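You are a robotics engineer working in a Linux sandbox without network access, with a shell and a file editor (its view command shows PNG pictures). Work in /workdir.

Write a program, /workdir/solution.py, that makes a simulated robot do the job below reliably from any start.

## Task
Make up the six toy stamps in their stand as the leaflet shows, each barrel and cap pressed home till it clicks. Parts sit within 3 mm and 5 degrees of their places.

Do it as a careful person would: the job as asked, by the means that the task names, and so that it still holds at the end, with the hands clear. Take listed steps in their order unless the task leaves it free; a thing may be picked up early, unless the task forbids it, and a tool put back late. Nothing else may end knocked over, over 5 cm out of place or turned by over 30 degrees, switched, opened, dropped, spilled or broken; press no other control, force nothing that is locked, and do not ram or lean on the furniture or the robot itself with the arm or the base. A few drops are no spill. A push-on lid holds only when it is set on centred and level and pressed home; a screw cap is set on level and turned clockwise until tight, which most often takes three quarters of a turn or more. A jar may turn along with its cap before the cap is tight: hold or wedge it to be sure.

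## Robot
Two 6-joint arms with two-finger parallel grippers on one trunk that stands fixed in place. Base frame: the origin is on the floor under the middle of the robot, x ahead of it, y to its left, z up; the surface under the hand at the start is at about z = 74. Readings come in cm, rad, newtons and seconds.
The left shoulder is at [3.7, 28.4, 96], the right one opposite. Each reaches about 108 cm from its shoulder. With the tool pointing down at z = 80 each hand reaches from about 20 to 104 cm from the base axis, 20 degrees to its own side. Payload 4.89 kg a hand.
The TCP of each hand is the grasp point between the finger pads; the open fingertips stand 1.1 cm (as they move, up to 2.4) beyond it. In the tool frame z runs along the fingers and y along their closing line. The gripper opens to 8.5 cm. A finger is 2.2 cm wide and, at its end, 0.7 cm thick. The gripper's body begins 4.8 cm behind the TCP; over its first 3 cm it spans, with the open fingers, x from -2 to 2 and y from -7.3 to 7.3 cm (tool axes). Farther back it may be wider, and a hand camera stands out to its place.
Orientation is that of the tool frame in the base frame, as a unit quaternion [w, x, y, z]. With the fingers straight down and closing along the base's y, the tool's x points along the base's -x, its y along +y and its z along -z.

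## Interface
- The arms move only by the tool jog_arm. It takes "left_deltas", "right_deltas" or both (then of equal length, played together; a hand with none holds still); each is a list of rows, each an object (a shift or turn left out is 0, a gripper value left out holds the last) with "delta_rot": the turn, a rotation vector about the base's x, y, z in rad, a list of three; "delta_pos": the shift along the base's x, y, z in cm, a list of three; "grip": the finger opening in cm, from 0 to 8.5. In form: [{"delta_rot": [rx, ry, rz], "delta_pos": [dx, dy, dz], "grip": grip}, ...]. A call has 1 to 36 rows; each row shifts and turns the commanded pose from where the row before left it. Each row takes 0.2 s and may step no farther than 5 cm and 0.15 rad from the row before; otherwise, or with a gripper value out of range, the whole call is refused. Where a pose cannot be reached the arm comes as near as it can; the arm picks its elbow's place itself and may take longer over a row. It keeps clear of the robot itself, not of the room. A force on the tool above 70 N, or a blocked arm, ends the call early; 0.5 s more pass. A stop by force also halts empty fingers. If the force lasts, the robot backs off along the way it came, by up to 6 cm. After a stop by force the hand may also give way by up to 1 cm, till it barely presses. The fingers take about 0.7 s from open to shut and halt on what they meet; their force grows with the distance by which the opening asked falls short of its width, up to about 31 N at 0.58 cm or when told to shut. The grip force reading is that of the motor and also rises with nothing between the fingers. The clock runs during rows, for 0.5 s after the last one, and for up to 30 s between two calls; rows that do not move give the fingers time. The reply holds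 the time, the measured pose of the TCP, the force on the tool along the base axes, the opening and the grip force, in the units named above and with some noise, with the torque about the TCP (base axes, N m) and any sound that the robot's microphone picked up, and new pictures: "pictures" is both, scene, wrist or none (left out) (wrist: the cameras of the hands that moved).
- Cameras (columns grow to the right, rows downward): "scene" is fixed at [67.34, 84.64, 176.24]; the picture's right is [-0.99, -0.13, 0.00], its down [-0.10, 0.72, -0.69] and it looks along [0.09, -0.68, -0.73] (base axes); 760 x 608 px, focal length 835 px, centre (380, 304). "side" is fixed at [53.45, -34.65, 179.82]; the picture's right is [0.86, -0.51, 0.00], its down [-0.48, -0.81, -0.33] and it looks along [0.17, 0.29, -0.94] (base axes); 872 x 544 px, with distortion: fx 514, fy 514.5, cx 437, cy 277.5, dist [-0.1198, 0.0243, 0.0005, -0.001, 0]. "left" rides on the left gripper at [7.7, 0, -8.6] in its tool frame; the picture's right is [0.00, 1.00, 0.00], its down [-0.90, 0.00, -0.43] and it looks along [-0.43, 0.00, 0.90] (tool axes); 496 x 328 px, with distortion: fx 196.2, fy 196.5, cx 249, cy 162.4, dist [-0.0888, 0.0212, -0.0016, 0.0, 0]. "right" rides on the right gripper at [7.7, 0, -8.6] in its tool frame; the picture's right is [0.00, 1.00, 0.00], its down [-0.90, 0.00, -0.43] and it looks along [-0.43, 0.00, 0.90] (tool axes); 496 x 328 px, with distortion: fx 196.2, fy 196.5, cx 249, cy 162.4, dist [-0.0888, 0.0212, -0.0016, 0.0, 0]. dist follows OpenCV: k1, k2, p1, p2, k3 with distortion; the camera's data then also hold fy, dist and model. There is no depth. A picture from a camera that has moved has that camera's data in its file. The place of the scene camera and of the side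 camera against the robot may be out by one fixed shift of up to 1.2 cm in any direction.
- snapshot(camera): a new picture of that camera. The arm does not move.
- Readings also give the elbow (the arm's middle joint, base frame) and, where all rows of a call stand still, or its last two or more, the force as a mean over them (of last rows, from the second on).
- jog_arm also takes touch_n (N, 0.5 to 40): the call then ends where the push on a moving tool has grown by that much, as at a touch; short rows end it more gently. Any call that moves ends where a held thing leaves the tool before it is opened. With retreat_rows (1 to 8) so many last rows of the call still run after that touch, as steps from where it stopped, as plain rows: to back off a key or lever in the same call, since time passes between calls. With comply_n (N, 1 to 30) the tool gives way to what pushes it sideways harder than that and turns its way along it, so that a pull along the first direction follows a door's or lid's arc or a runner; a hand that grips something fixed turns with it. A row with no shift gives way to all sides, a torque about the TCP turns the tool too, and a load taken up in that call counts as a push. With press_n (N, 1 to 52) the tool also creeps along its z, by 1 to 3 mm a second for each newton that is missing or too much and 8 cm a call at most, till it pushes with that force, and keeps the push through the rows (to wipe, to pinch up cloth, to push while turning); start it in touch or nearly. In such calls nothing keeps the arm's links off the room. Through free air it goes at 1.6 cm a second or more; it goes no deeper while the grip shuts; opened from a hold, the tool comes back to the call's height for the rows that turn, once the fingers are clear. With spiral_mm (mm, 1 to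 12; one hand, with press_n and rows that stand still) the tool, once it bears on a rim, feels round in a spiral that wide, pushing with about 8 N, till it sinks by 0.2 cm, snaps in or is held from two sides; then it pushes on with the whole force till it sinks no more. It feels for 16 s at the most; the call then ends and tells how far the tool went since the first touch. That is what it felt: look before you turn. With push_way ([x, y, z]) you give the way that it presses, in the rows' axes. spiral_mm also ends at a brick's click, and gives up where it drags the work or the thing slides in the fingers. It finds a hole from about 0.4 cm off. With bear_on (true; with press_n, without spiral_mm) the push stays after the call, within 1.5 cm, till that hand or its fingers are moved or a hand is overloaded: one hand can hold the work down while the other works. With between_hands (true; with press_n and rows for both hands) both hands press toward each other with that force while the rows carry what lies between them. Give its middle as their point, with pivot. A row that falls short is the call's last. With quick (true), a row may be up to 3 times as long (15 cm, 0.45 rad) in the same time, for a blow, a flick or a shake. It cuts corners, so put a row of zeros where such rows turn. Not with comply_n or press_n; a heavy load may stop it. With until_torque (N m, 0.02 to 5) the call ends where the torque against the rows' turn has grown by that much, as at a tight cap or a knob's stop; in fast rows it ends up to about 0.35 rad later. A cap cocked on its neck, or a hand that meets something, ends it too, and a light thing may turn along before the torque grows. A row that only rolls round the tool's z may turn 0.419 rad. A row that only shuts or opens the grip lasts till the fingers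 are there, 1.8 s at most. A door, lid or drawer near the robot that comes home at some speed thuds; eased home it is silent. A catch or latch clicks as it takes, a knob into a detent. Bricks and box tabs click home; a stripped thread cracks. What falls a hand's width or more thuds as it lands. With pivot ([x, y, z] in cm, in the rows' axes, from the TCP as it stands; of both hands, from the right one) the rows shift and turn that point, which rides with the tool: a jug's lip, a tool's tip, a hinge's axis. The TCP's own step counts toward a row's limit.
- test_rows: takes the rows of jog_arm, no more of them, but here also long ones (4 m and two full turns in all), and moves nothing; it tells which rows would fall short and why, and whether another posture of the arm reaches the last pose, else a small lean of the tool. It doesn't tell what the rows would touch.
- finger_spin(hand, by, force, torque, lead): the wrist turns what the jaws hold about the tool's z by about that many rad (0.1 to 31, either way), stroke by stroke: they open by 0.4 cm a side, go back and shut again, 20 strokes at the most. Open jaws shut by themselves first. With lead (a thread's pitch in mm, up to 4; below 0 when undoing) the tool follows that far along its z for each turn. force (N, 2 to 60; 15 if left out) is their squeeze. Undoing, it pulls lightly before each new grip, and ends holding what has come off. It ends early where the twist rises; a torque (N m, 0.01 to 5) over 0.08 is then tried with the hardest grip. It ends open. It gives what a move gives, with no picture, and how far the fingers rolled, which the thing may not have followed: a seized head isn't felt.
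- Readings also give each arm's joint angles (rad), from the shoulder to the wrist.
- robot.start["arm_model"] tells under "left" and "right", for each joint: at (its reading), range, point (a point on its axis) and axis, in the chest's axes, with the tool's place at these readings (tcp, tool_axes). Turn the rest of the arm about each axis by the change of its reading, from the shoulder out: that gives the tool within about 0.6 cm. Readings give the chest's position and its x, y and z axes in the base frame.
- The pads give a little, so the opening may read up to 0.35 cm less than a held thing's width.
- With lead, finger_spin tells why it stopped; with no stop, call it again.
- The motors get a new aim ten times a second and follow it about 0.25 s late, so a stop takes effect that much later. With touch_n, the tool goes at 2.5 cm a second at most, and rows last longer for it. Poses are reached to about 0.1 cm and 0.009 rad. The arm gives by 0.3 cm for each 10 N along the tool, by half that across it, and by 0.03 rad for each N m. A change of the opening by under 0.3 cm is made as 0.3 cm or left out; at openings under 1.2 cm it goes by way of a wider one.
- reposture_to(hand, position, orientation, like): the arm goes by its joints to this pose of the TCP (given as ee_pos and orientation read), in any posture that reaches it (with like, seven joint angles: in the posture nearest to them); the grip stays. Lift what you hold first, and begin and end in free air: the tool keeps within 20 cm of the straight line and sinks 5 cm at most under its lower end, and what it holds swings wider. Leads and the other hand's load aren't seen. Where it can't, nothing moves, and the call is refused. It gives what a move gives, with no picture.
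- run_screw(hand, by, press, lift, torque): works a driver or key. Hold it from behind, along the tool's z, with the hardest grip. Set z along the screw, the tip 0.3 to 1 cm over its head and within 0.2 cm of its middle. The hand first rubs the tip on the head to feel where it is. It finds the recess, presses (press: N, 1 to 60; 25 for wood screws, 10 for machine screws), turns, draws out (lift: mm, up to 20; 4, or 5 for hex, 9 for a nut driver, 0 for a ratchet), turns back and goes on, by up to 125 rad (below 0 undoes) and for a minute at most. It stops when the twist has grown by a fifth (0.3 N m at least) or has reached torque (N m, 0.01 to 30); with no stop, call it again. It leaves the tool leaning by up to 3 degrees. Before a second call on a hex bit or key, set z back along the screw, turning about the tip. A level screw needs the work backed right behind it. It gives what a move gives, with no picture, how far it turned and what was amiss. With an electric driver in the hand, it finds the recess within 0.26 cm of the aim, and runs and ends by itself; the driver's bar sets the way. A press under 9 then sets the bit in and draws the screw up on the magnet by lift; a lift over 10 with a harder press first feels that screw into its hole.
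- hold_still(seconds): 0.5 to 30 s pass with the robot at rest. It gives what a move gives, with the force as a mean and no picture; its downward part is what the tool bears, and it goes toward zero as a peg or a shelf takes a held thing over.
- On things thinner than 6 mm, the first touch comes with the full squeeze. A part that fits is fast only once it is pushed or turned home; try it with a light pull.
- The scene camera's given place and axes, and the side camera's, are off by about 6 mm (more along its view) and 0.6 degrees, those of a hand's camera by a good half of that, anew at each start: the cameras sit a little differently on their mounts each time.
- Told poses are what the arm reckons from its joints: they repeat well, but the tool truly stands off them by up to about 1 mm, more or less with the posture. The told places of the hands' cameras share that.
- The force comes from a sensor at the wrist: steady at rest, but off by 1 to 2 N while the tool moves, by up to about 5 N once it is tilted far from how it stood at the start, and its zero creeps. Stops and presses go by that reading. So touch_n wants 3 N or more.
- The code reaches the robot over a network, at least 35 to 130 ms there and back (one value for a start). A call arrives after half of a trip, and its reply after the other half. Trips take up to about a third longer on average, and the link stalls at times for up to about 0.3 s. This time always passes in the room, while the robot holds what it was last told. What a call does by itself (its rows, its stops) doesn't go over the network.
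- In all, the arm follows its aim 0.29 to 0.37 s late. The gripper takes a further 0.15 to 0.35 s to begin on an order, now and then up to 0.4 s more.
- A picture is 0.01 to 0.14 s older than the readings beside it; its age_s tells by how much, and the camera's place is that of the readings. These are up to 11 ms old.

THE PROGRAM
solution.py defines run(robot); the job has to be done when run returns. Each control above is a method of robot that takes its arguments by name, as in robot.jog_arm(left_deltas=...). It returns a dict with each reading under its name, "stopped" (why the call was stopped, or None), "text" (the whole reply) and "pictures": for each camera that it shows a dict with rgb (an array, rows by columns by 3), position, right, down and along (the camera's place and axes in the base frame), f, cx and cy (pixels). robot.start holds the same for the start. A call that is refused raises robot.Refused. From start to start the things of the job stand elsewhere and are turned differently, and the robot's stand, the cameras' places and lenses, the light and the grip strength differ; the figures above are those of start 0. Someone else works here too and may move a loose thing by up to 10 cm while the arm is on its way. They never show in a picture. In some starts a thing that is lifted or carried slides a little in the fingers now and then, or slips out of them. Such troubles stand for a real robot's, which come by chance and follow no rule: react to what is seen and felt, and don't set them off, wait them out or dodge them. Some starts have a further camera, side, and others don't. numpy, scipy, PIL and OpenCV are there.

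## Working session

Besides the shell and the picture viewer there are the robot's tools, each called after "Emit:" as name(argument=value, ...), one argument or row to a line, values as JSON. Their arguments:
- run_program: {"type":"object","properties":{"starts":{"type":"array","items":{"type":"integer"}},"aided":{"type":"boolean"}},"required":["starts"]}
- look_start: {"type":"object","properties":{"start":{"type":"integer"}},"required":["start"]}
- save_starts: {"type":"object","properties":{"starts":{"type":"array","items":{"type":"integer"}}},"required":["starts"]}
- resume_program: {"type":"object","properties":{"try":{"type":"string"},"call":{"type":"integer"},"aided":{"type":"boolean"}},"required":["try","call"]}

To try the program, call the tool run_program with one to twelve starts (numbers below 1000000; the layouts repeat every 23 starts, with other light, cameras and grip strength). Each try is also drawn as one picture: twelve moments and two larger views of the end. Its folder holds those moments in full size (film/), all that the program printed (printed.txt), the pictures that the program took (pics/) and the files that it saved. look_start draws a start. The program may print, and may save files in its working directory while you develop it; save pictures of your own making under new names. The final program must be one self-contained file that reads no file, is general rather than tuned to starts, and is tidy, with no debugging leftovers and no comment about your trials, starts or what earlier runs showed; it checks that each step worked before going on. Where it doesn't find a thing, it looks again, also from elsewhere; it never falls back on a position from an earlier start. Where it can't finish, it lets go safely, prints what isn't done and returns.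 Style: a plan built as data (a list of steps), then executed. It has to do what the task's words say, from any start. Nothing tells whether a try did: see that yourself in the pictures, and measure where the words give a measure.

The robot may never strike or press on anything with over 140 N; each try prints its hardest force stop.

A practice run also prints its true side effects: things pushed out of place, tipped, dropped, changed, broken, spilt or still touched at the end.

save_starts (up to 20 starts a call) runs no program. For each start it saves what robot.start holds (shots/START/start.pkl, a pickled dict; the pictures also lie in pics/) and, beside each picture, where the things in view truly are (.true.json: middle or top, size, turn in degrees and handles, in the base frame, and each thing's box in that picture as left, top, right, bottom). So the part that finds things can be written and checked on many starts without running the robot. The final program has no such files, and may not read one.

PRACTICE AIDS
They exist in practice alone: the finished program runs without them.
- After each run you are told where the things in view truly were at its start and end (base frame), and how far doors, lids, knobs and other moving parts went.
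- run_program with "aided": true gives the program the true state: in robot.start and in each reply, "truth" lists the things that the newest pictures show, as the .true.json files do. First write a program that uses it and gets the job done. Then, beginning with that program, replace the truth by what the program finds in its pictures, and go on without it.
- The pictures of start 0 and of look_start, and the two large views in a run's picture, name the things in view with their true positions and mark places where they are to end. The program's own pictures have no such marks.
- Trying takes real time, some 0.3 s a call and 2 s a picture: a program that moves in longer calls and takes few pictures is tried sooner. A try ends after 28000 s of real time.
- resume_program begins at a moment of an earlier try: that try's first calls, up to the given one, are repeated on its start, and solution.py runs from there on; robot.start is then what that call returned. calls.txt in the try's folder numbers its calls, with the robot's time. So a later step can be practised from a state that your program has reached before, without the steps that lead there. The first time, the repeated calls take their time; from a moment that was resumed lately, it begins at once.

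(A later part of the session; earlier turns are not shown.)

View /workdir/v/b.png

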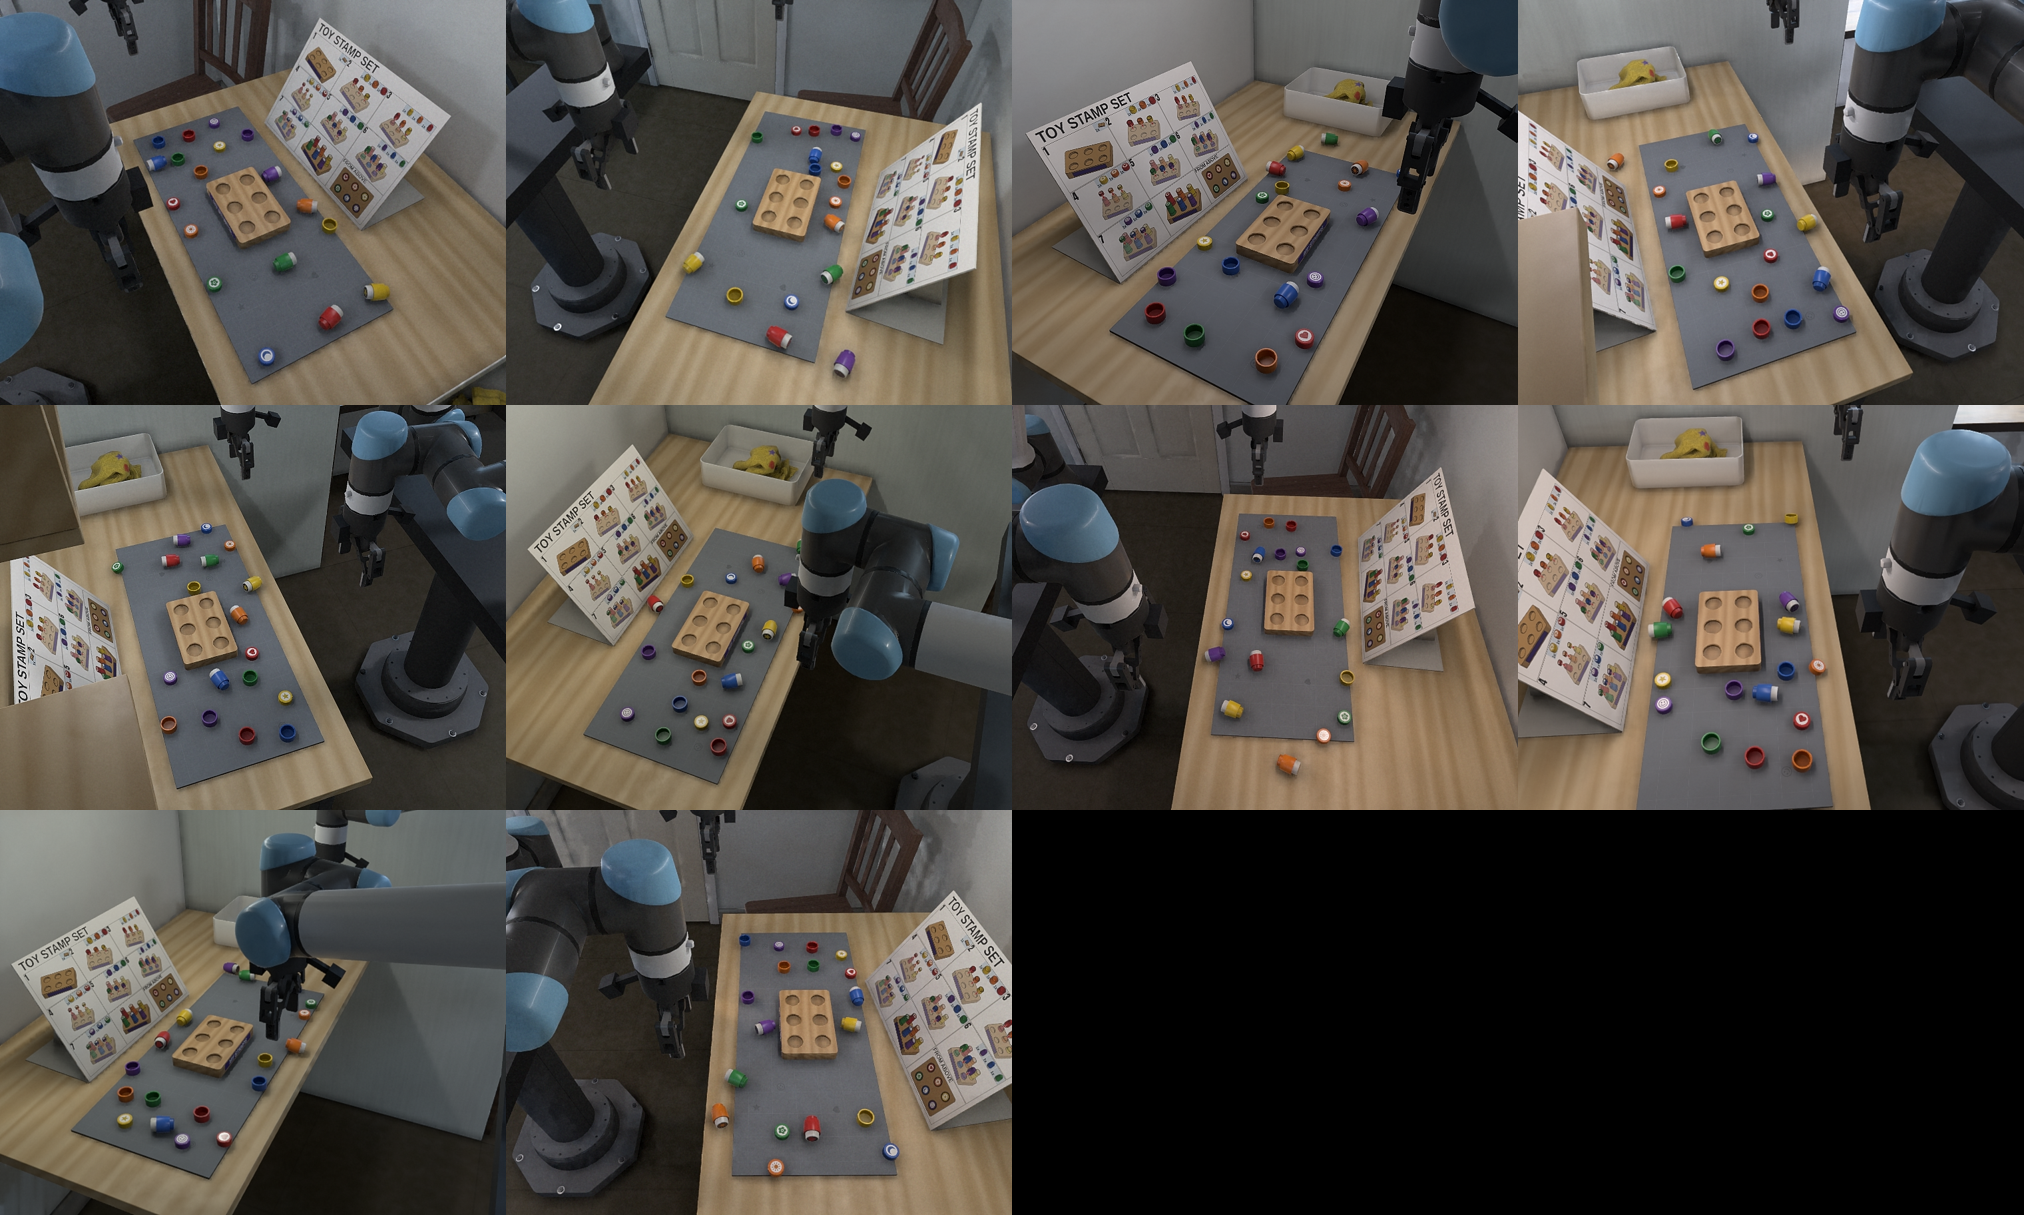

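```bash
cd /workdir; mkdir -p dev; cat > dev/util.py <<'E'
import numpy as np, cv2, json, pickle, glob
from PIL import Image
def K(p): return np.array([[p['f'],0,p['cx']],[0,p.get('fy',p['f']),p['cy']],[0,0,1.]])
def D(p): return np.array(p.get('dist',[0,0,0,0,0]),float)
def Rc(p): return np.array([p['right'],p['down'],p['along']],float)
def rays(p,uv):
    uv=np.array(uv,float).reshape(-1,1,2)
    n=cv2.undistortPointsIter(uv,K(p),D(p),None,None,(3,30,1e-9)).reshape(-1,2)
    return np.c_[n,np.ones(len(n))]@Rc(p)
def onz(p,uv,z):
    d=rays(p,uv); o=np.array(p['position']); return o+d*((z-o[2])/d[:,2:3])
def proj(p,X):
    c=(np.array(X,float).reshape(-1,3)-p['position'])@Rc(p).T
    return cv2.projectPoints(c,np.zeros(3),np.zeros(3),K(p),D(p))[0].reshape(-1,2)
def tri(obs):
    A=np.zeros((3,3));b=np.zeros(3)
    for p,uv in obs:
        d=rays(p,uv)[0];d/=np.linalg.norm(d);M=np.eye(3)-np.outer(d,d);A+=M;b+=M@p['position']
    return np.linalg.solve(A,b)
def load(png):
    p=json.load(open(png[:-4]+'.json')); p={k:(np.array(v) if isinstance(v,list) else v) for k,v in p.items()}
    p['rgb']=np.array(Image.open(png).convert('RGB')); return p
def start(i): return pickle.load(open(f'/workdir/shots/{i}/start.pkl','rb'))
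def truth(i):
    T={}
    for f in glob.glob(f'/workdir/shots/{i}/pics/*.true.json'):
        for t in json.load(open(f))['things']: T[t['name']]=t
    return T
def sheet(ims,cols,path,scale=1):
    ims=[Image.fromarray(m) if isinstance(m,np.ndarray) else m for m in ims]
    if scale!=1: ims=[m.resize((int(m.width*scale),int(m.height*scale)),Image.LANCZOS) for m in ims]
    w=max(m.width for m in ims);h=max(m.height for m in ims)
    W=Image.new('RGB',(w*cols,h*((len(ims)+cols-1)//cols)))
    for i,m in enumerate(ims): W.paste(m,(w*(i%cols),h*(i//cols)))
    W.save(path)
E
python3 -c "
import sys; sys.path.insert(0,'dev')
from util import *
s=start(0);a=s['pictures']['scene'];b=s['pictures']['side']
for n,u,v in [('TL',(43,290),(585,40)),('TR',(146,105),(724,195)),('BR',(254,232),(620,280))]:
    print(n,tri([(a,u),(b,v)]))
print(onz(a,[(191,422),(254,232)],74))
print('holes',onz(a,[(334.5,283.3),(371.5,287),(328,310.5),(366,314.5),(321,339.5),(360.5,344)],77))
print('stand',onz(a,[(319,268),(392,274),(378,361),(299,353)],77))
print('mat',onz(a,[(303,183),(203,502),(427,529)],74.6))
print(tri([(a,(321,339.5)),(b,(488,220))]))
"

```

```text
TL [119.14100388  17.59996934 101.17825794]
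TR [119.57807326 -23.71617312 101.36621262]
BR [105.28120161 -23.99872902  76.02645002]
[[104.75226521  16.65299354  74.        ]
 [105.40652788 -25.8448465   74.        ]]
holes [[ 87.92671275 -11.84144062  77.        ]
 [ 81.6723947  -11.80322203  77.        ]
 [ 87.91851213  -5.58023833  77.        ]
 [ 81.68461226  -5.52533038  77.        ]
 [ 87.92117505   0.68945953  77.        ]
 [ 81.63495308   0.78612552  77.        ]]
stand [[ 91.16420297 -15.10709224  77.        ]
 [ 78.66687601 -15.31269205  77.        ]
 [ 78.46387869   3.82323239  77.        ]
 [ 90.79735844   3.85999832  77.        ]]
mat [[ 99.11328347 -40.33936869  74.6       ]
 [ 99.10639119  29.7099426   74.6       ]
 [ 68.37067198  29.68006885  74.6       ]]
[87.81219436  1.78050731 78.36002244]
```

```bash
cd /workdir; cat > dev/mini.py <<'E'
import numpy as np, pickle
from scipy.spatial.transform import Rotation as Rot
DOWN=np.diag([-1.,1,-1])
def Rz(a): return Rot.from_rotvec([0,0,np.radians(a)]).as_matrix()
def Ry(a): return Rot.from_rotvec([0,np.radians(a),0]).as_matrix()
def ori(yaw=0,pitch=0): return Rz(yaw)@Ry(-pitch)@DOWN
class R:
    def __init__(s,robot): s.r=robot; s.last=robot.start; s.n=0
    def pose(s,h):
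        q=s.last[h+'_orientation']; return np.array(s.last[h+'_ee_pos']),Rot.from_quat([*q[1:],q[0]]).as_matrix()
    def rows(s,h,p,M,grip=None,step=4.,rs=.14):
        p0,M0=s.pose(h); d=np.array(p)-p0; w=Rot.from_matrix(M@M0.T).as_rotvec()
        n=max(1,int(np.ceil(max(np.linalg.norm(d)/step,np.linalg.norm(w)/rs))))
        r={'delta_pos':list(d/n),'delta_rot':list(w/n)}
        if grip is not None: r['grip']=grip
        return [r]*n
    def go(s,h,p,M,grip=None,step=4.,say=True,**k):
        s.last=s.r.jog_arm(**{h+'_deltas':s.rows(h,p,M,grip,step)},**k)
        q,N=s.pose(h)
        if say: print('go',h,np.round(p,2),'err',np.round(q-p,2),np.round(np.degrees(Rot.from_matrix(N@M.T).as_rotvec()),2),s.last['stopped'],'t',s.last['clock'],'F',s.last[h+'_ft_force'],'w',s.last[h+'_gripper_width'],s.last[h+'_joint angles'])
        return s.last
    def jog(s,h,rows,**k):
        s.last=s.r.jog_arm(**{h+'_deltas':rows},**k); return s.last
    def snap(s,c):
        r=s.r.snapshot(camera=c); return r['pictures'][c]
E
cat dev/mini.py > solution.py; cat >> solution.py <<'E'
def run(robot):
    a=R(robot)
    print(a.go('left',[70,35,103],ori())['text'])
    a.go('right',[78,-6,95],ori())
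    r=robot.snapshot(camera='right'); print(r.keys(), r['text'])
    a.go('right',[85,-6,88],ori()); a.snap('right')
    a.go('right',[85,-6,86],ori(0,-20)); a.snap('right')
    a.go('right',[76,-5,82],ori(0,35)); a.snap('right')
    a.go('right',[90,-5,95],ori(0,35)); a.snap('right')
    for p in [(99,-18,84),(99,-5,84),(99,8,84),(103,8,91),(103,-5,91),(103,-18,91),(107,-18,98),(107,-5,98),(107,8,98)]:
        a.go('right',np.array(p)+[3,0,0],ori(0,35)); a.snap('right')
    a.go('right',[85,-20,100],ori())
    a.go('right',[79,-25,83],ori()); a.snap('right')
    a.go('right',[79,-25,83],ori(),grip=3.3); a.snap('right')
    a.go('right',[79,-25,83],ori(),grip=0); a.snap('right')
    a.go('right',[74,0,83],ori(),grip=8.5); a.snap('right')
    a.go('right',[82,12,83],ori(),grip=8.5); a.snap('right')
    a.go('right',[70,-30,100],ori())
E
```

```text
(no output)
```

Emit:
run_program(
  starts=[0],
)

```text
start 0: the program ran to its end; ended at 38 s after 41 calls; force stops 0; side effects: none; picture: runs/003_start0/film.png
truly, at the start (base frame, cm): red dust cup middle [80.5, 17.5, 75.5], turned -146.0 degrees; orange dust cup middle [95.2, 26.4, 75.5], turned 127.0 degrees; yellow dust cup middle [86.5, -20.2, 75.5], turned 95.0 degrees; green dust cup middle [86.9, 18.7, 75.5], turned -96.0 degrees; blue dust cup middle [77.2, 26.2, 75.5], turned -40.0 degrees; purple dust cup middle [93.5, 15.5, 75.5], turned -123.0 degrees; red stamp barrel middle [82.5, -33.9, 76.2], turned 109.0 degrees; red picture cap middle [83.4, 11.5, 75.3], turned 122.0 degrees; orange stamp barrel middle [96.5, -21.9, 76.2], turned 24.0 degrees; orange picture cap middle [72.9, -3.7, 75.3], turned -116.0 degrees; yellow stamp barrel middle [77.7, -24.9, 76.2], turned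 -87.0 degrees; yellow picture cap middle [73.5, 3.5, 75.3], turned 110.0 degrees; green stamp barrel middle [70.5, -25.5, 76.2], turned -141.0 degrees; green picture cap middle [98.6, -4.8, 75.3], turned -180.0 degrees; blue stamp barrel middle [76.9, 9.0, 76.2], turned -147.0 degrees; blue picture cap middle [68.3, -12.1, 75.3], turned 44.0 degrees
truly, at the end (base frame, cm): red dust cup middle [80.5, 17.5, 75.5], turned -146.0 degrees; orange dust cup middle [95.2, 26.4, 75.5], turned 127.0 degrees; yellow dust cup middle [86.5, -20.2, 75.5], turned 95.0 degrees; green dust cup middle [86.9, 18.7, 75.5], turned -96.0 degrees; blue dust cup middle [77.2, 26.2, 75.5], turned -40.0 degrees; purple dust cup middle [93.5, 15.5, 75.5], turned -123.0 degrees; red stamp barrel middle [82.8, -33.8, 76.2], turned 39.0 degrees; red picture cap middle [83.4, 11.5, 75.3], turned 122.0 degrees; orange stamp barrel middle [96.7, -22.2, 76.2], turned -46.0 degrees; orange picture cap middle [75.0, -12.2, 75.3], turned -122.0 degrees; yellow stamp barrel middle [77.9, -24.9, 76.2], turned -29.0 degrees; yellow picture cap middle [73.5, 3.5, 75.3], turned 110.0 degrees; green stamp barrel middle [70.6, -25.7, 76.2], turned -84.0 degrees; green picture cap middle [98.6, -4.8, 75.3], turned -180.0 degrees; blue stamp barrel middle [77.0, 8.8, 76.2], turned -89.0 degrees; blue picture cap middle [68.3, -12.1, 75.3], turned 44.0 degrees
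9, 0.1] w 8.52 [0.316, 0.89, 0.0, 1.026, 2.498, 1.751, 0.265]
go right [102 -18  84] err [ 0.04 -0.01 -0.02] [ 0.07 -0.02 -0.22] None t 13.2 F [0.5, -1.6, 0.3] w 8.52 [0.127, 1.196, 0.0, 0.726, 2.529, 1.646, 0.108]
go right [102  -5  84] err [-0.01  0.01 -0.04] [-0.43 -0.28  0.22] None t 14.8 F [0.8, -1.3, 0.1] w 8.52 [0.276, 1.398, 0.0, 0.305, 2.302, 1.733, 0.22]
go right [102   8  84] err [ -0.12 -10.5   -0.1 ] [ 0.04 -0.17  0.25] None t 16.1 F [1.1, -1.2, -0.2] w 8.52 [0.3, 1.515, 0.0, 0.061, 2.171, 1.74, 0.244]
go right [106   8  91] err [ -4.17 -10.28  -6.84] [ 0.04 -0.28  0.25] None t 17.1 F [1.2, -1.4, 0.1] w 8.52 [0.304, 1.527, 0.0, 0.035, 2.157, 1.74, 0.246]
go right [106  -5  91] err [-4.07  2.45 -6.52] [ 0.01 -0.17  0.36] None t 18.1 F [1.0, -1.2, -0.2] w 8.52 [0.3, 1.527, 0.0, 0.023, 2.145, 1.738, 0.244]
go right [106 -18  91] err [-0.01 -0.01  0.02] [ 0.07 -0.38 -0.22] None t 19.9 F [0.3, -1.1, -0.5] w 8.52 [0.122, 1.3, 0.0, 0.332, 2.246, 1.644, 0.105]
go right [110 -18  98] err [-3.11  0.04 -5.3 ] [-0.04 -0.38 -0.25] None t 21.1 F [0.7, -0.9, 0.1] w 8.52 [0.122, 1.415, 0.0, 0.049, 2.079, 1.644, 0.103]
go right [110  -5  98] err [ -3.16 -12.76  -5.15] [-0.04 -0.53 -0.25] None t 22.1 F [1.0, -1.2, -0.1] w 8.52 [0.124, 1.424, 0.0, 0.03, 2.07, 1.646, 0.105]
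go right [110   8  98] err [ -3.24 -25.36  -5.07] [-0.03 -0.53  0.11] None t 23.1 F [0.8, -1.1, 0.6] w 8.52 [0.127, 1.428, 0.0, 0.021, 2.065, 1.644, 0.103]
go right [ 85 -20 100] err [-0.05  0.01 -0.04] [ 0.   -0.46  0.11] None t 25.2 F [-0.4, 0.0, 0.0] w 8.52 [0.108, 0.834, 0.0, 0.747, 1.59, 1.573, 0.106]
go right [ 79 -25  83] err [0.04 0.   0.02] [ 0.11  0.34 -0.34] None t 26.9 F [0.0, -0.5, -0.2] w 8.52 [0.049, 0.773, 0.0, 1.307, 2.075, 1.569, 0.054]
go right [ 79 -25  83] err [ 0.03 -0.01  0.02] [ 0.11 -0.23  0.  ] None t 28.6 F [0.2, 0.1, -0.1] w 3.28 [0.049, 0.77, 0.0, 1.316, 2.089, 1.569, 0.047]
go right [ 79 -25  83] err [ 0.02 -0.01  0.  ] [0.   0.34 0.  ] None t 30.3 F [0.2, -0.2, -0.4] w 0.0 [0.049, 0.773, 0.0, 1.307, 2.077, 1.569, 0.047]
go right [74  0 83] err [-0.07  0.04 -0.07] [-0.23  0.    0.  ] None t 32.5 F [0.3, -0.1, 0.0] w 8.52 [0.386, 0.885, 0.0, 1.1, 1.984, 1.574, 0.387]
go right [82 12 83] err [-0.75 -1.04  0.03] [ 0.   -0.34  0.  ] None t 34.2 F [0.0, -1.0, -0.3] w 8.52 [0.468, 1.421, 0.0, 0.026, 1.452, 1.573, 0.468]
go right [ 70 -30 100] err [-0.04  0.   -0.05] [0.23 0.   0.  ] None t 37.6 F [-0.3, 0.3, 0.2] w 8.52 [-0.024, 0.387, 0.0, 1.473, 1.861, 1.566, -0.024]
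```

```bash
cd /workdir; ls runs/003_start0 runs/003_start0/pics; head -c 3500 runs/003_start0/printed.txt; head -5 runs/003_start0/calls.txt; python3 -c "
import sys; sys.path.insert(0,'dev')
from util import *
fs=sorted(glob.glob('runs/003_start0/pics/*right.png'))
sheet([Image.open(f) for f in fs],4,'v/a.png')
"
```

```text
runs/003_start0:
calls.txt
film
film.png
pics
printed.txt
solution.py

runs/003_start0/pics:
000_left.json
000_left.png
000_right.json
000_right.png
000_scene.json
000_scene.png
000_side.json
000_side.png
003_right.json
003_right.png
006_right.json
006_right.png
008_right.json
008_right.png
010_right.json
010_right.png
013_right.json
013_right.png
015_right.json
015_right.png
017_right.json
017_right.png
019_right.json
019_right.png
022_right.json
022_right.png
024_right.json
024_right.png
026_right.json
026_right.png
028_right.json
028_right.png
030_right.json
030_right.png
033_right.json
033_right.png
036_right.json
036_right.png
039_right.json
039_right.png
041_right.json
041_right.png
043_right.json
043_right.png
046_right.json
046_right.png
go left [ 70  35 103] err [ 0.02  0.02 -0.01] [-0.11  0.11  0.  ] None t 1.8 F [-0.2, 0.0, 0.5] w 8.52 [-0.101, 0.356, 0.0, 1.436, 1.791, 1.569, -0.103]
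clock: 1.8
left_ee_pos: [70.02, 35.02, 102.99]
left_orientation: [-0.001, 0.0, 1.0, -0.001]
left_ft_force: [-0.2, 0.0, 0.5]
left_torque: [0.0, -0.05, -0.01]
left_gripper_width: 8.52
left_grip_force: 0.0
left_joint angles: [-0.101, 0.356, 0.0, 1.436, 1.791, 1.569, -0.103]
left_elbow: [20.79, 42.79, 135.81]
right_ee_pos: [61.44, -33.95, 101.52]
right_orientation: [0.001, 0.0, 1.0, -0.001]
right_ft_force: [0.0, -0.1, -0.2]
right_torque: [0.03, 0.01, 0.01]
right_gripper_width: 8.52
right_grip_force: 0.0
right_joint angles: [-0.096, 0.168, 0.0, 1.719, 1.888, 1.573, -0.096]
right_elbow: [13.12, -42.01, 137.89]
left joints allow a turn about the tool's z of: [2.967, -3.142]
chest position: [0.01, 0.01, 96.01]
chest axes: [[1.0, 0.0001, -0.0001], [-0.0001, 1.0, 0.0], [0.0001, 0.0, 1.0]]
go right [78 -6 95] err [0.03 0.06 0.04] [-0.23  0.    0.  ] None t 4.3 F [0.0, 0.3, 0.0] w 8.52 [0.298, 0.808, 0.0, 0.92, 1.726, 1.574, 0.298]
dict_keys(['stopped', 'text', 'taken', 'pictures']) taken
go right [85 -6 88] err [-0.1  -0.03  0.  ] [0.34 0.23 0.  ] None t 5.8 F [0.1, -0.2, 0.0] w 8.52 [0.271, 1.049, 0.0, 0.649, 1.695, 1.564, 0.271]
go right [85 -6 86] err [-0.09 -0.08  0.87] [ 0.11 -9.33 -0.02] None t 7.2 F [-0.2, 0.0, 0.3] w 8.52 [0.258, 1.333, 0.0, 0.072, 1.225, 1.52, 0.255]
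go right [76 -5 82] err [-0.04  0.02 -0.03] [0.26 0.09 0.32] None t 9.4 F [1.6, -0.9, 0.0] w 8.52 [0.38, 0.813, 0.0, 1.585, 2.974, 1.778, 0.316]
go right [90 -5 95] err [0.   0.   0.03] [-0.04  0.45 -0.25] None t 11.2 F [1.1, -0.9, 0.1] w 8.52 [0.316, 0.89, 0.0, 1.026, 2.498, 1.751, 0.265]
go right [102 -18  84] err [ 0.04 -0.01 -0.02] [ 0.07 -0.02 -0.22] None t 13.2 F [0.5, -1.6, 0.3] w 8.52 [0.127, 1.196, 0.0, 0.726, 2.529, 1.646, 0.108]
go right [102  -5  84] err [-0.01  0.01 -0.04] [-0.43 -0.28  0.22] None t 14.8 F [0.8, -1.3, 0.1] w 8.52 [0.276, 1.398, 0.0, 0.305, 2.302, 1.733, 0.22]
go right [102   8  84] err [ -0.12 -10.5   -0.1 ] [ 0.04 -0.17  0.25] None t 16.1 F [1.1, -1.2, -0.2] w 8.52 [0.3, 1.515, 0.0, 0.061, 2.171, 1.74, 0.244]
go right [106   8  91] err [ -4.17 -10.28  -6.84] [ 0.04 -0.28  0.25] None t 17.1 F [1.2, -1.4, 0.1] w 8.52 [0.304, 1.527, 0.0, 0.035, 2.157, 1.74, 0.246]
go right [106  -5  91] err [-4.07  2.45 -6.52] [ 0.01 -0.17  0.36] None t 18.1 F [1.0, -1.2, -0.2] w 8.52 [0.3, 1.527, 0.0, 0.023, 2.145, 1.738, 0.244]
go right [106 -18  91] err [-0.01 -0.01  0.02] [ 0.07 -0.38 -0.22] None t 19.9 F [0.3, -1.1, -0.5] w 8.52 [0.122, 1.3, 0.0, 0.332, 2.246, 1.644, 0.105]
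go right [110 -18  98] err [-3.11  0.04 -5.3 ] [-0.04 -0.38 -0.25] None t 21.1 F [0.7, -0.9, 0.1] w 8.52 [0.122, 1.415, 0.0, 0.049, 2.079, 1.644, 0.103]
go right [110  -5  98] err [ -3.16 -12.76  -5.15] [-0.04 -0.53 -0.25] None t 22.1 F [1.0, -1.2, -0.1] w 8.52 [0.124, 1.424, 0.0, 0.03, 2.07, 1.646, 0.105]
go right [110   8  98] err [ -3.24 -25.36  -5.07] [-0.03 -0.53  0.11] None t 23.1 F [0.8, -1.1, 0.6] w 8.52 [0.127, 1.428, 0.0, 0.021, 2.065, 1.644, 0.103]
go right [ 85 -20 100] err [-0.05  0.01 -0.04] [ 0.   -0.46  0.11] None t 25.2 F [-0.4, 0.0, 0.0] w 8.52 [0.108, 0.834, 0.0, 0.747, 1.59, 1.573, 0.106]
go right [ 79 -25  83] err [0.04 0.   0.02] [ 0.11  0.34 -0.34] None t 26.9 F [0.0, -0.5, -0.2] w 8.52 [0.049, 0.773, 0.0, 1.307, 2.075, 1.569, 0.054]
go right [ 79 -25  83] err [ 0.03 -0.01  0.02] [ 0.11 -0.23  0.  ] None t 28.6 F [0.21 1.8 s jog_arm
2 4.3 s jog_arm
3 4.4 s snapshot
4 5.8 s jog_arm
5 5.8 s snapshot
```

View /workdir/v/a.png

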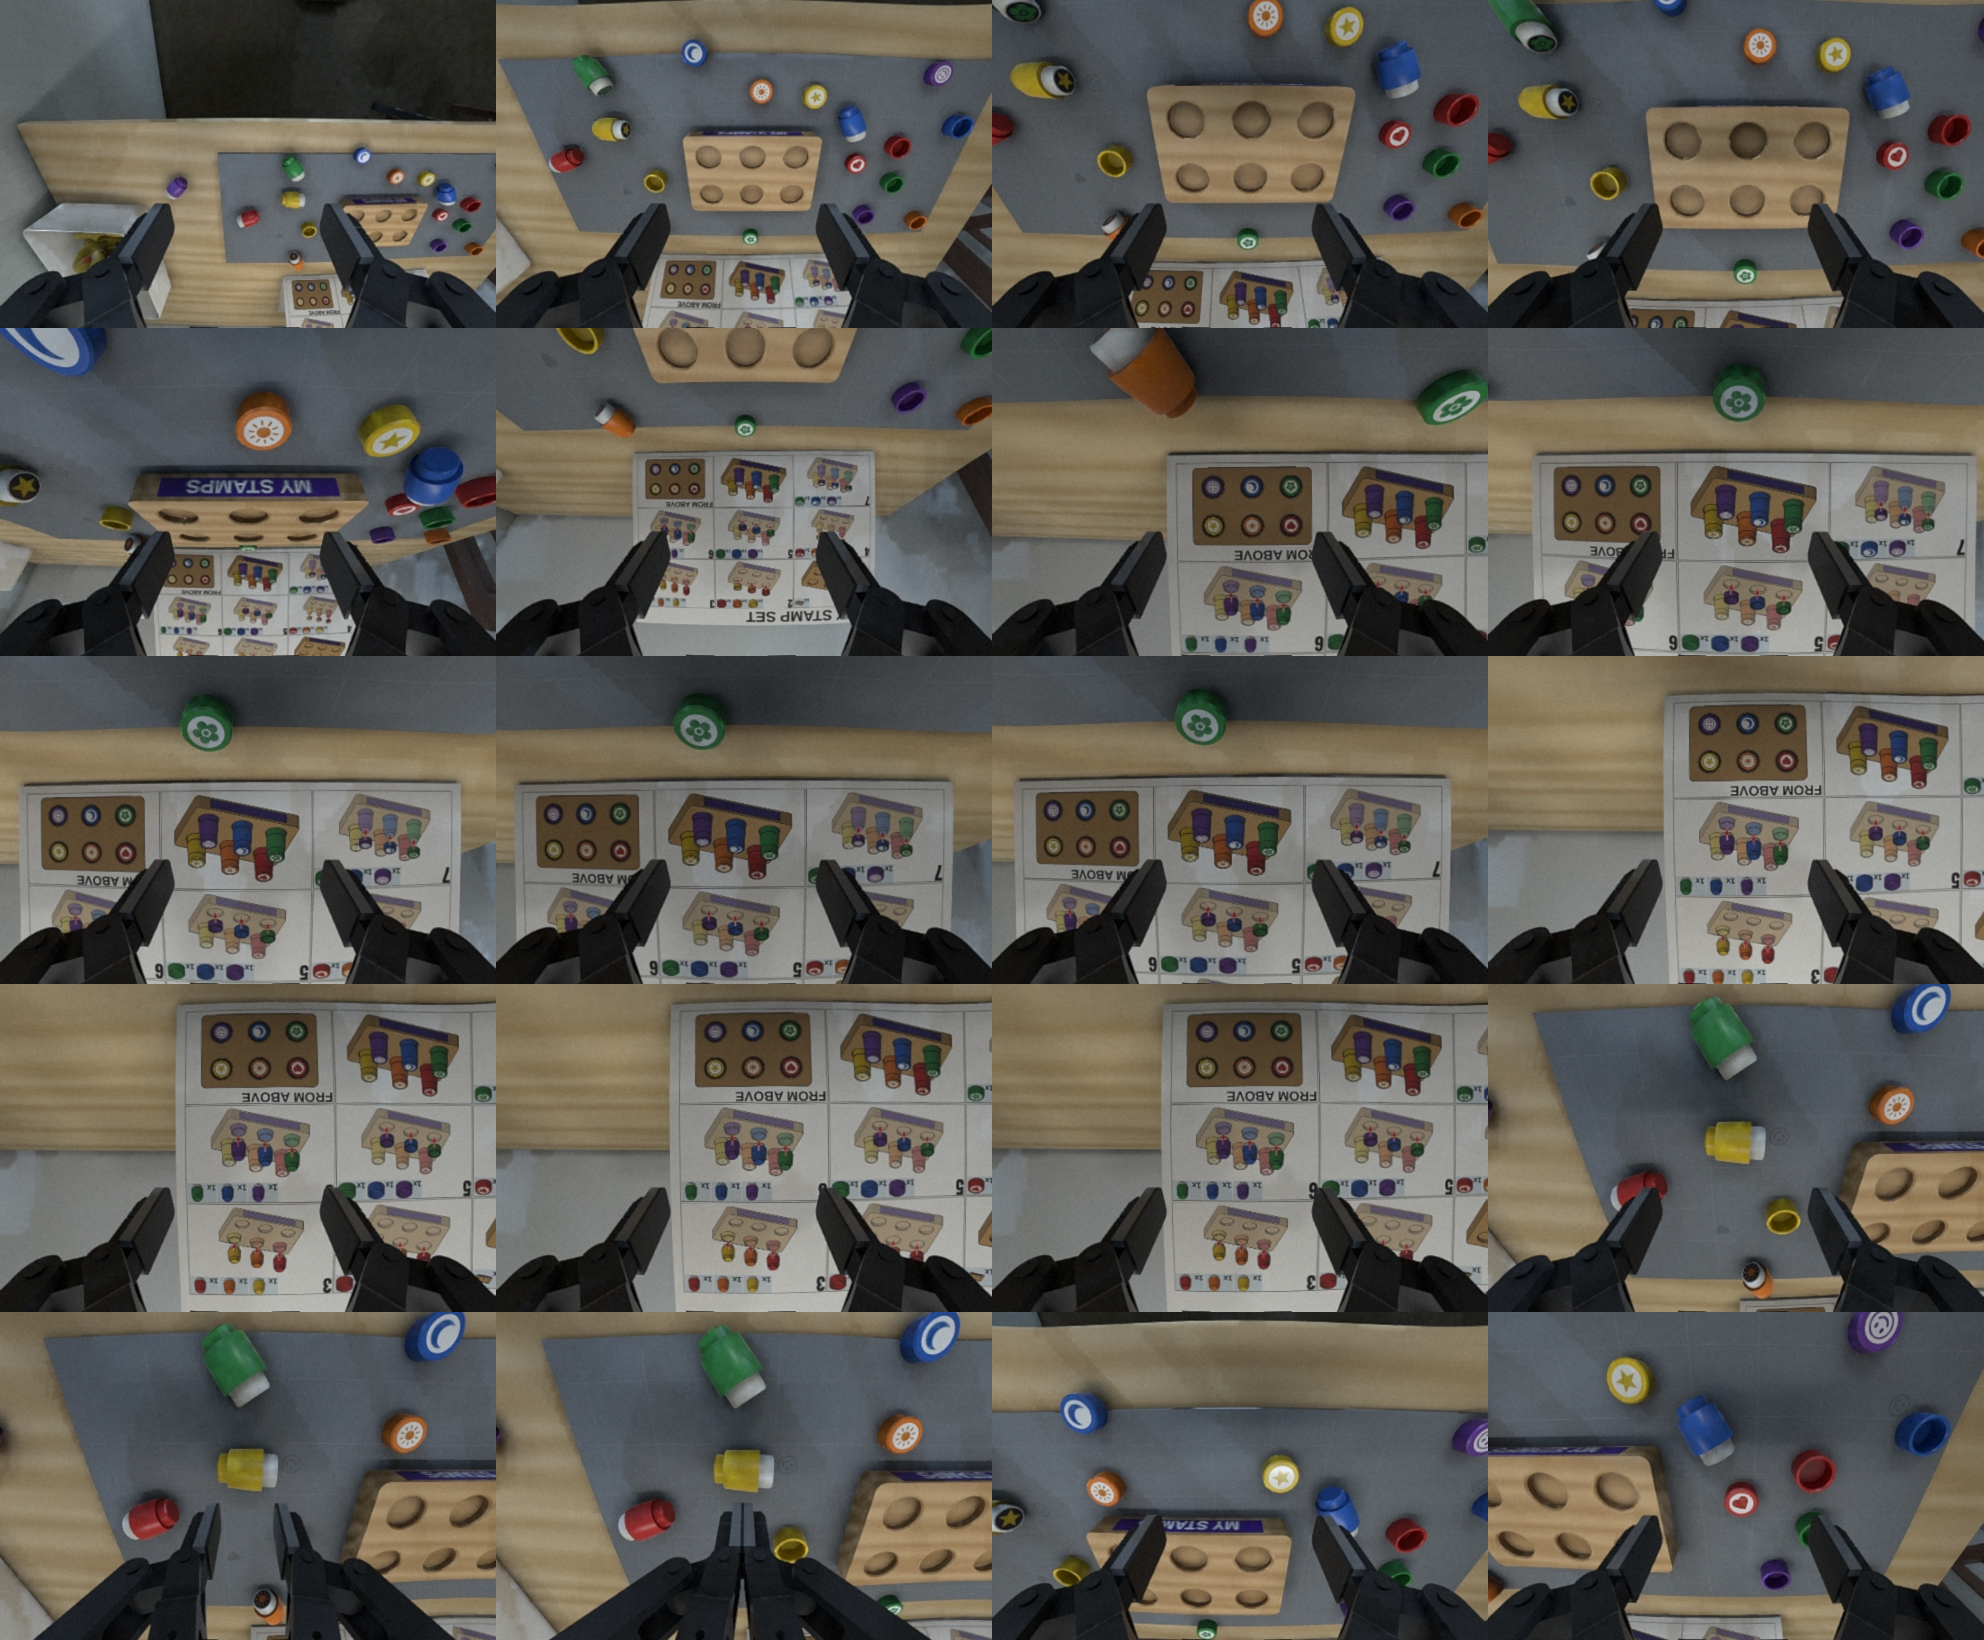

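View /workdir/runs/003_start0/film.png

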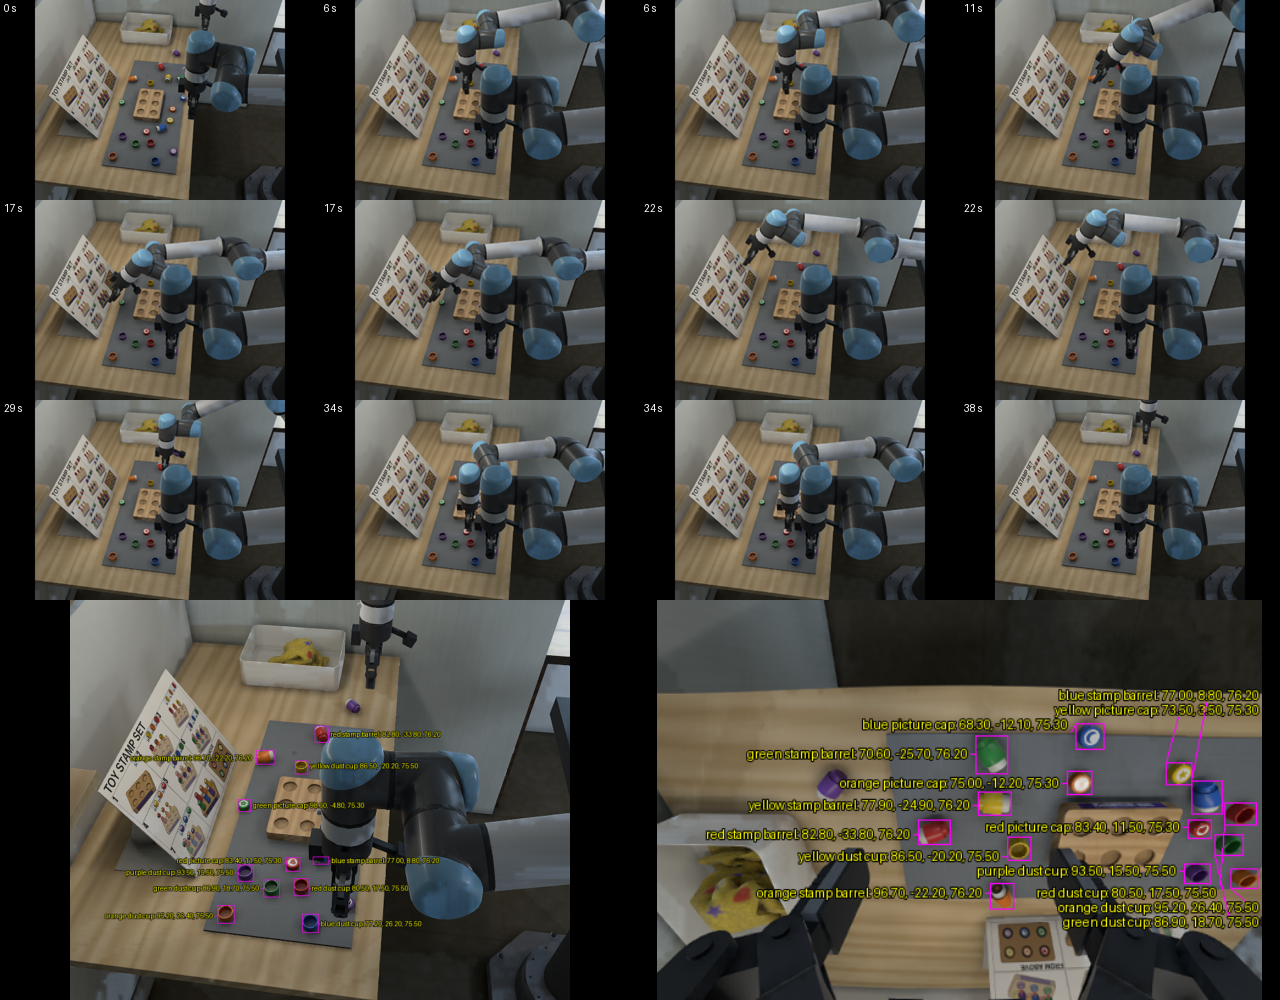

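```bash
cd /workdir; python3 -c "
import sys; sys.path.insert(0,'dev')
from util import *
a=Image.open('runs/003_start0/pics/015_right.png').rotate(180).crop((0,0,330,220)).resize((1650,1100),Image.BICUBIC)
b=Image.open('runs/003_start0/pics/030_right.png').rotate(180).crop((0,0,330,328)).resize((1320,1312),Image.BICUBIC)
a.save('v/a.png');b.save('v/b.png')
"
```

```text
(no output)
```

View /workdir/v/a.png

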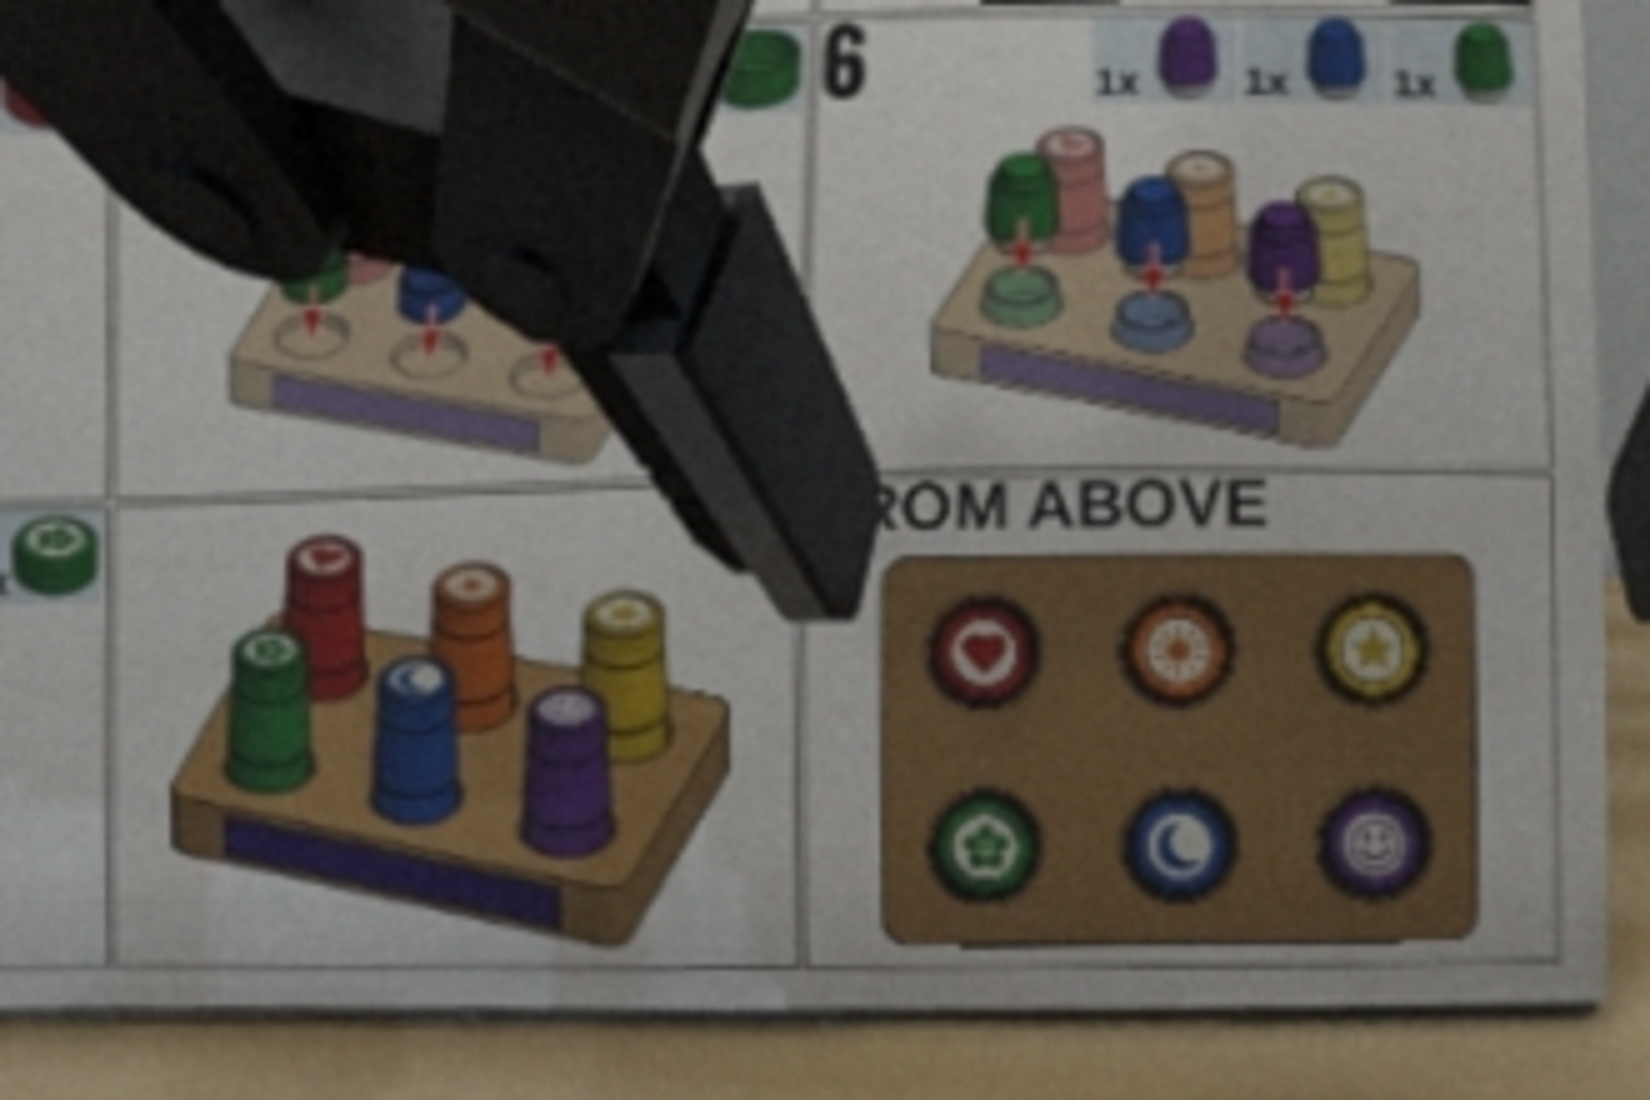

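```bash
cd /workdir; python3 -c "
import sys; sys.path.insert(0,'dev')
from util import *
for i in (0,5,9):
  s=start(i)
  for h,m in s['arm_model'].items():
    P=np.array(m['point']);A=np.array(m['axis']);el=A[1];er=np.cross(el,[0,0,1])
    print(h,[(round((p-P[0])@er,2),round((p-P[0])@el,2),p[2]) for p in P], m['at'])
    pl=lambda p:np.array([(p-P[0])@er,p[2]])
    print(np.linalg.norm(pl(P[3])-pl(P[1])),np.linalg.norm(pl(P[4])-pl(P[3])),np.linalg.norm(pl(P[6])-pl(P[5])),np.linalg.norm(P[6]-m['tcp']))
" | sed 's/np.float64//g'
cat dev/mini.py > solution.py; cat >> solution.py <<'E'
def run(robot):
    a=R(robot)
    a.go('left',[60,40,100],ori(),say=False)
    S=np.array([84.8,-5.5,77.2])
    def view(h,T,yaw,pitch,d,off=0):
        M=ori(yaw,pitch); cam=np.array([7.7,0,-8.6]); al=np.array([-.43,0,.9])
        p=T-M@(cam+al*d)
        a.go(h,p,M,say=False); print(h,np.round(a.pose(h)[0]-p,1),end=';'); a.snap(h)
    for yaw,pitch,d in [(0,0,20),(0,20,20),(50,0,20),(90,-10,20),(130,-10,21),(60,10,26),(-45,0,20),(-90,-10,20),(-135,-20,20),(-60,10,26),(0,-10,17)]:
        view('right',S,yaw,pitch,d)
    a.go('right',[78,-22,90],ori(),say=False)
    B=np.array([77.9,-24.9,76.2])
    for yaw,pitch,d in [(0,-25,15),(0,0,16),(0,25,17),(-60,0,16),(-90,20,17),(-90,-25,15)]:
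        view('right',B,yaw,pitch,d)
    a.go('right',[78,-22,90],ori(),say=False)
    C=np.array([86.5,-20.2,75.5])
    for yaw,pitch,d in [(0,-15,16),(0,0,16),(0,25,18)]:
        view('right',C,yaw,pitch,d)
    a.go('right',[75,-15,90],ori(),say=False)
    C=np.array([68.3,-12.1,75.3])
    for yaw,pitch,d in [(0,-25,15),(0,0,15),(0,25,17)]:
        view('right',C,yaw,pitch,d)
    # touch the mat and the stand
    a.go('right',[74,-18.5,84],ori(),grip=0,say=False)
    a.go('right',[74,-18.5,78],ori(),say=False)
    r=a.jog('right',[{'delta_pos':[0,0,-.1]}]*20,touch_n=4); print('mat',r['right_ee_pos'],r['stopped'],r['right_ft_force'])
    a.go('right',[74,-18.5,84],ori(),say=False)
    a.go('right',[84.8,-8.7,84],ori(),say=False)
    a.go('right',[84.8,-8.7,81],ori(),say=False)
    r=a.jog('right',[{'delta_pos':[0,0,-.1]}]*30,touch_n=4); print('stand',r['right_ee_pos'],r['stopped'],r['right_ft_force'])
    a.go('right',[84.8,-8.7,83],ori(),say=False)
    a.go('right',[81.7,-11.8,83],ori(),say=False)
    a.go('right',[81.7,-11.8,80.5],ori(),say=False)
    r=a.jog('right',[{'delta_pos':[0,0,-.1]}]*30,touch_n=4); print('hole',r['right_ee_pos'],r['stopped'],r['right_ft_force']); print(r['text'])
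    a.go('right',[81.7,-11.8,90],ori(),say=False)
    a.go('right',[62,-22,108],ori(),say=False,grip=4.3)
    a.go('right',[62,-22,108],ori(90,60),say=False)
    for yaw in (0,90,-90):
        a.go('left',[62,6,100],ori(yaw),grip=4.3); a.snap('right')
    a.go('left',[62,6,100],ori(-90),grip=8.5); a.snap('right')
E
```

```text
left [((0.0), (0.0), (0.0)), ((0.0), (-13.8), (0.0)), ((0.0), (-13.8), (0.0)), ((13.43), (-0.7), (40.32)), ((51.6), (-0.7), (31.37)), ((51.6), (-13.39), (31.37)), ((61.59), (-13.39), (21.36))] [0.16633, 0.32149, 0.0, 1.47969, 1.80066, 1.57115, 0.16633]
42.49674208014144 39.201866786860855 14.140126069134775 14.200003521126323
right [((0.0), (0.0), (0.0)), ((0.0), (13.8), (0.0)), ((0.0), (13.8), (0.0)), ((7.13), (0.7), (41.9)), ((44.37), (0.7), (29.69)), ((44.38), (13.4), (29.69)), ((54.39), (13.38), (19.71))] [-0.09634, 0.16842, 0.0, 1.71897, 1.8888, 1.57254, -0.09687]
42.50131162663176 39.19426297977646 14.133989938145563 14.210045742361283
left [((0.0), (0.0), (0.0)), ((-0.0), (-13.8), (0.0)), ((-0.0), (-13.8), (0.0)), ((14.72), (-0.7), (39.87)), ((51.99), (-0.71), (27.71)), ((51.98), (-13.4), (27.71)), ((61.97), (-13.41), (17.69))] [0.08604, 0.35378, 0.0, 1.5324, 1.88443, 1.57062, 0.08587]
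42.50357433005889 39.20199112310704 14.147146265925189 14.200031690105485
right [((0.0), (0.0), (0.0)), ((-0.0), (13.8), (0.0)), ((-0.0), (13.8), (0.0)), ((10.31), (0.7), (41.23)), ((47.42), (0.7), (28.57)), ((47.41), (13.4), (28.57)), ((57.46), (13.38), (18.62))] [0.09198, 0.24504, 0.0, 1.6544, 1.90415, 1.57307, 0.09041]
42.49977140661013 39.20800917148312 14.142723151291763 14.200204223883544
left [((0.0), (0.0), (0.0)), ((0.0), (-13.8), (0.0)), ((0.0), (-13.8), (0.0)), ((-12.73), (-0.7), (40.55)), ((26.37), (-0.7), (37.88)), ((26.38), (-13.4), (37.88)), ((36.38), (-13.4), (27.88))] [-0.6812, -0.30439, 0.0, 1.94325, 1.63956, 1.57062, -0.6812]
42.501539513292926 39.19344880653404 14.144148192793942 14.200003521126323
right [((0.0), (0.0), (0.0)), ((-0.0), (13.8), (0.0)), ((-0.0), (13.8), (0.0)), ((8.04), (0.7), (41.73)), ((45.46), (0.7), (30.04)), ((45.46), (13.4), (30.04)), ((55.46), (13.39), (20.04))] [-0.33196, 0.19042, 0.0, 1.68337, 1.87361, 1.57167, -0.33074]
42.49773746259162 39.19965569154918 14.142170979114205 14.200003521126323
```

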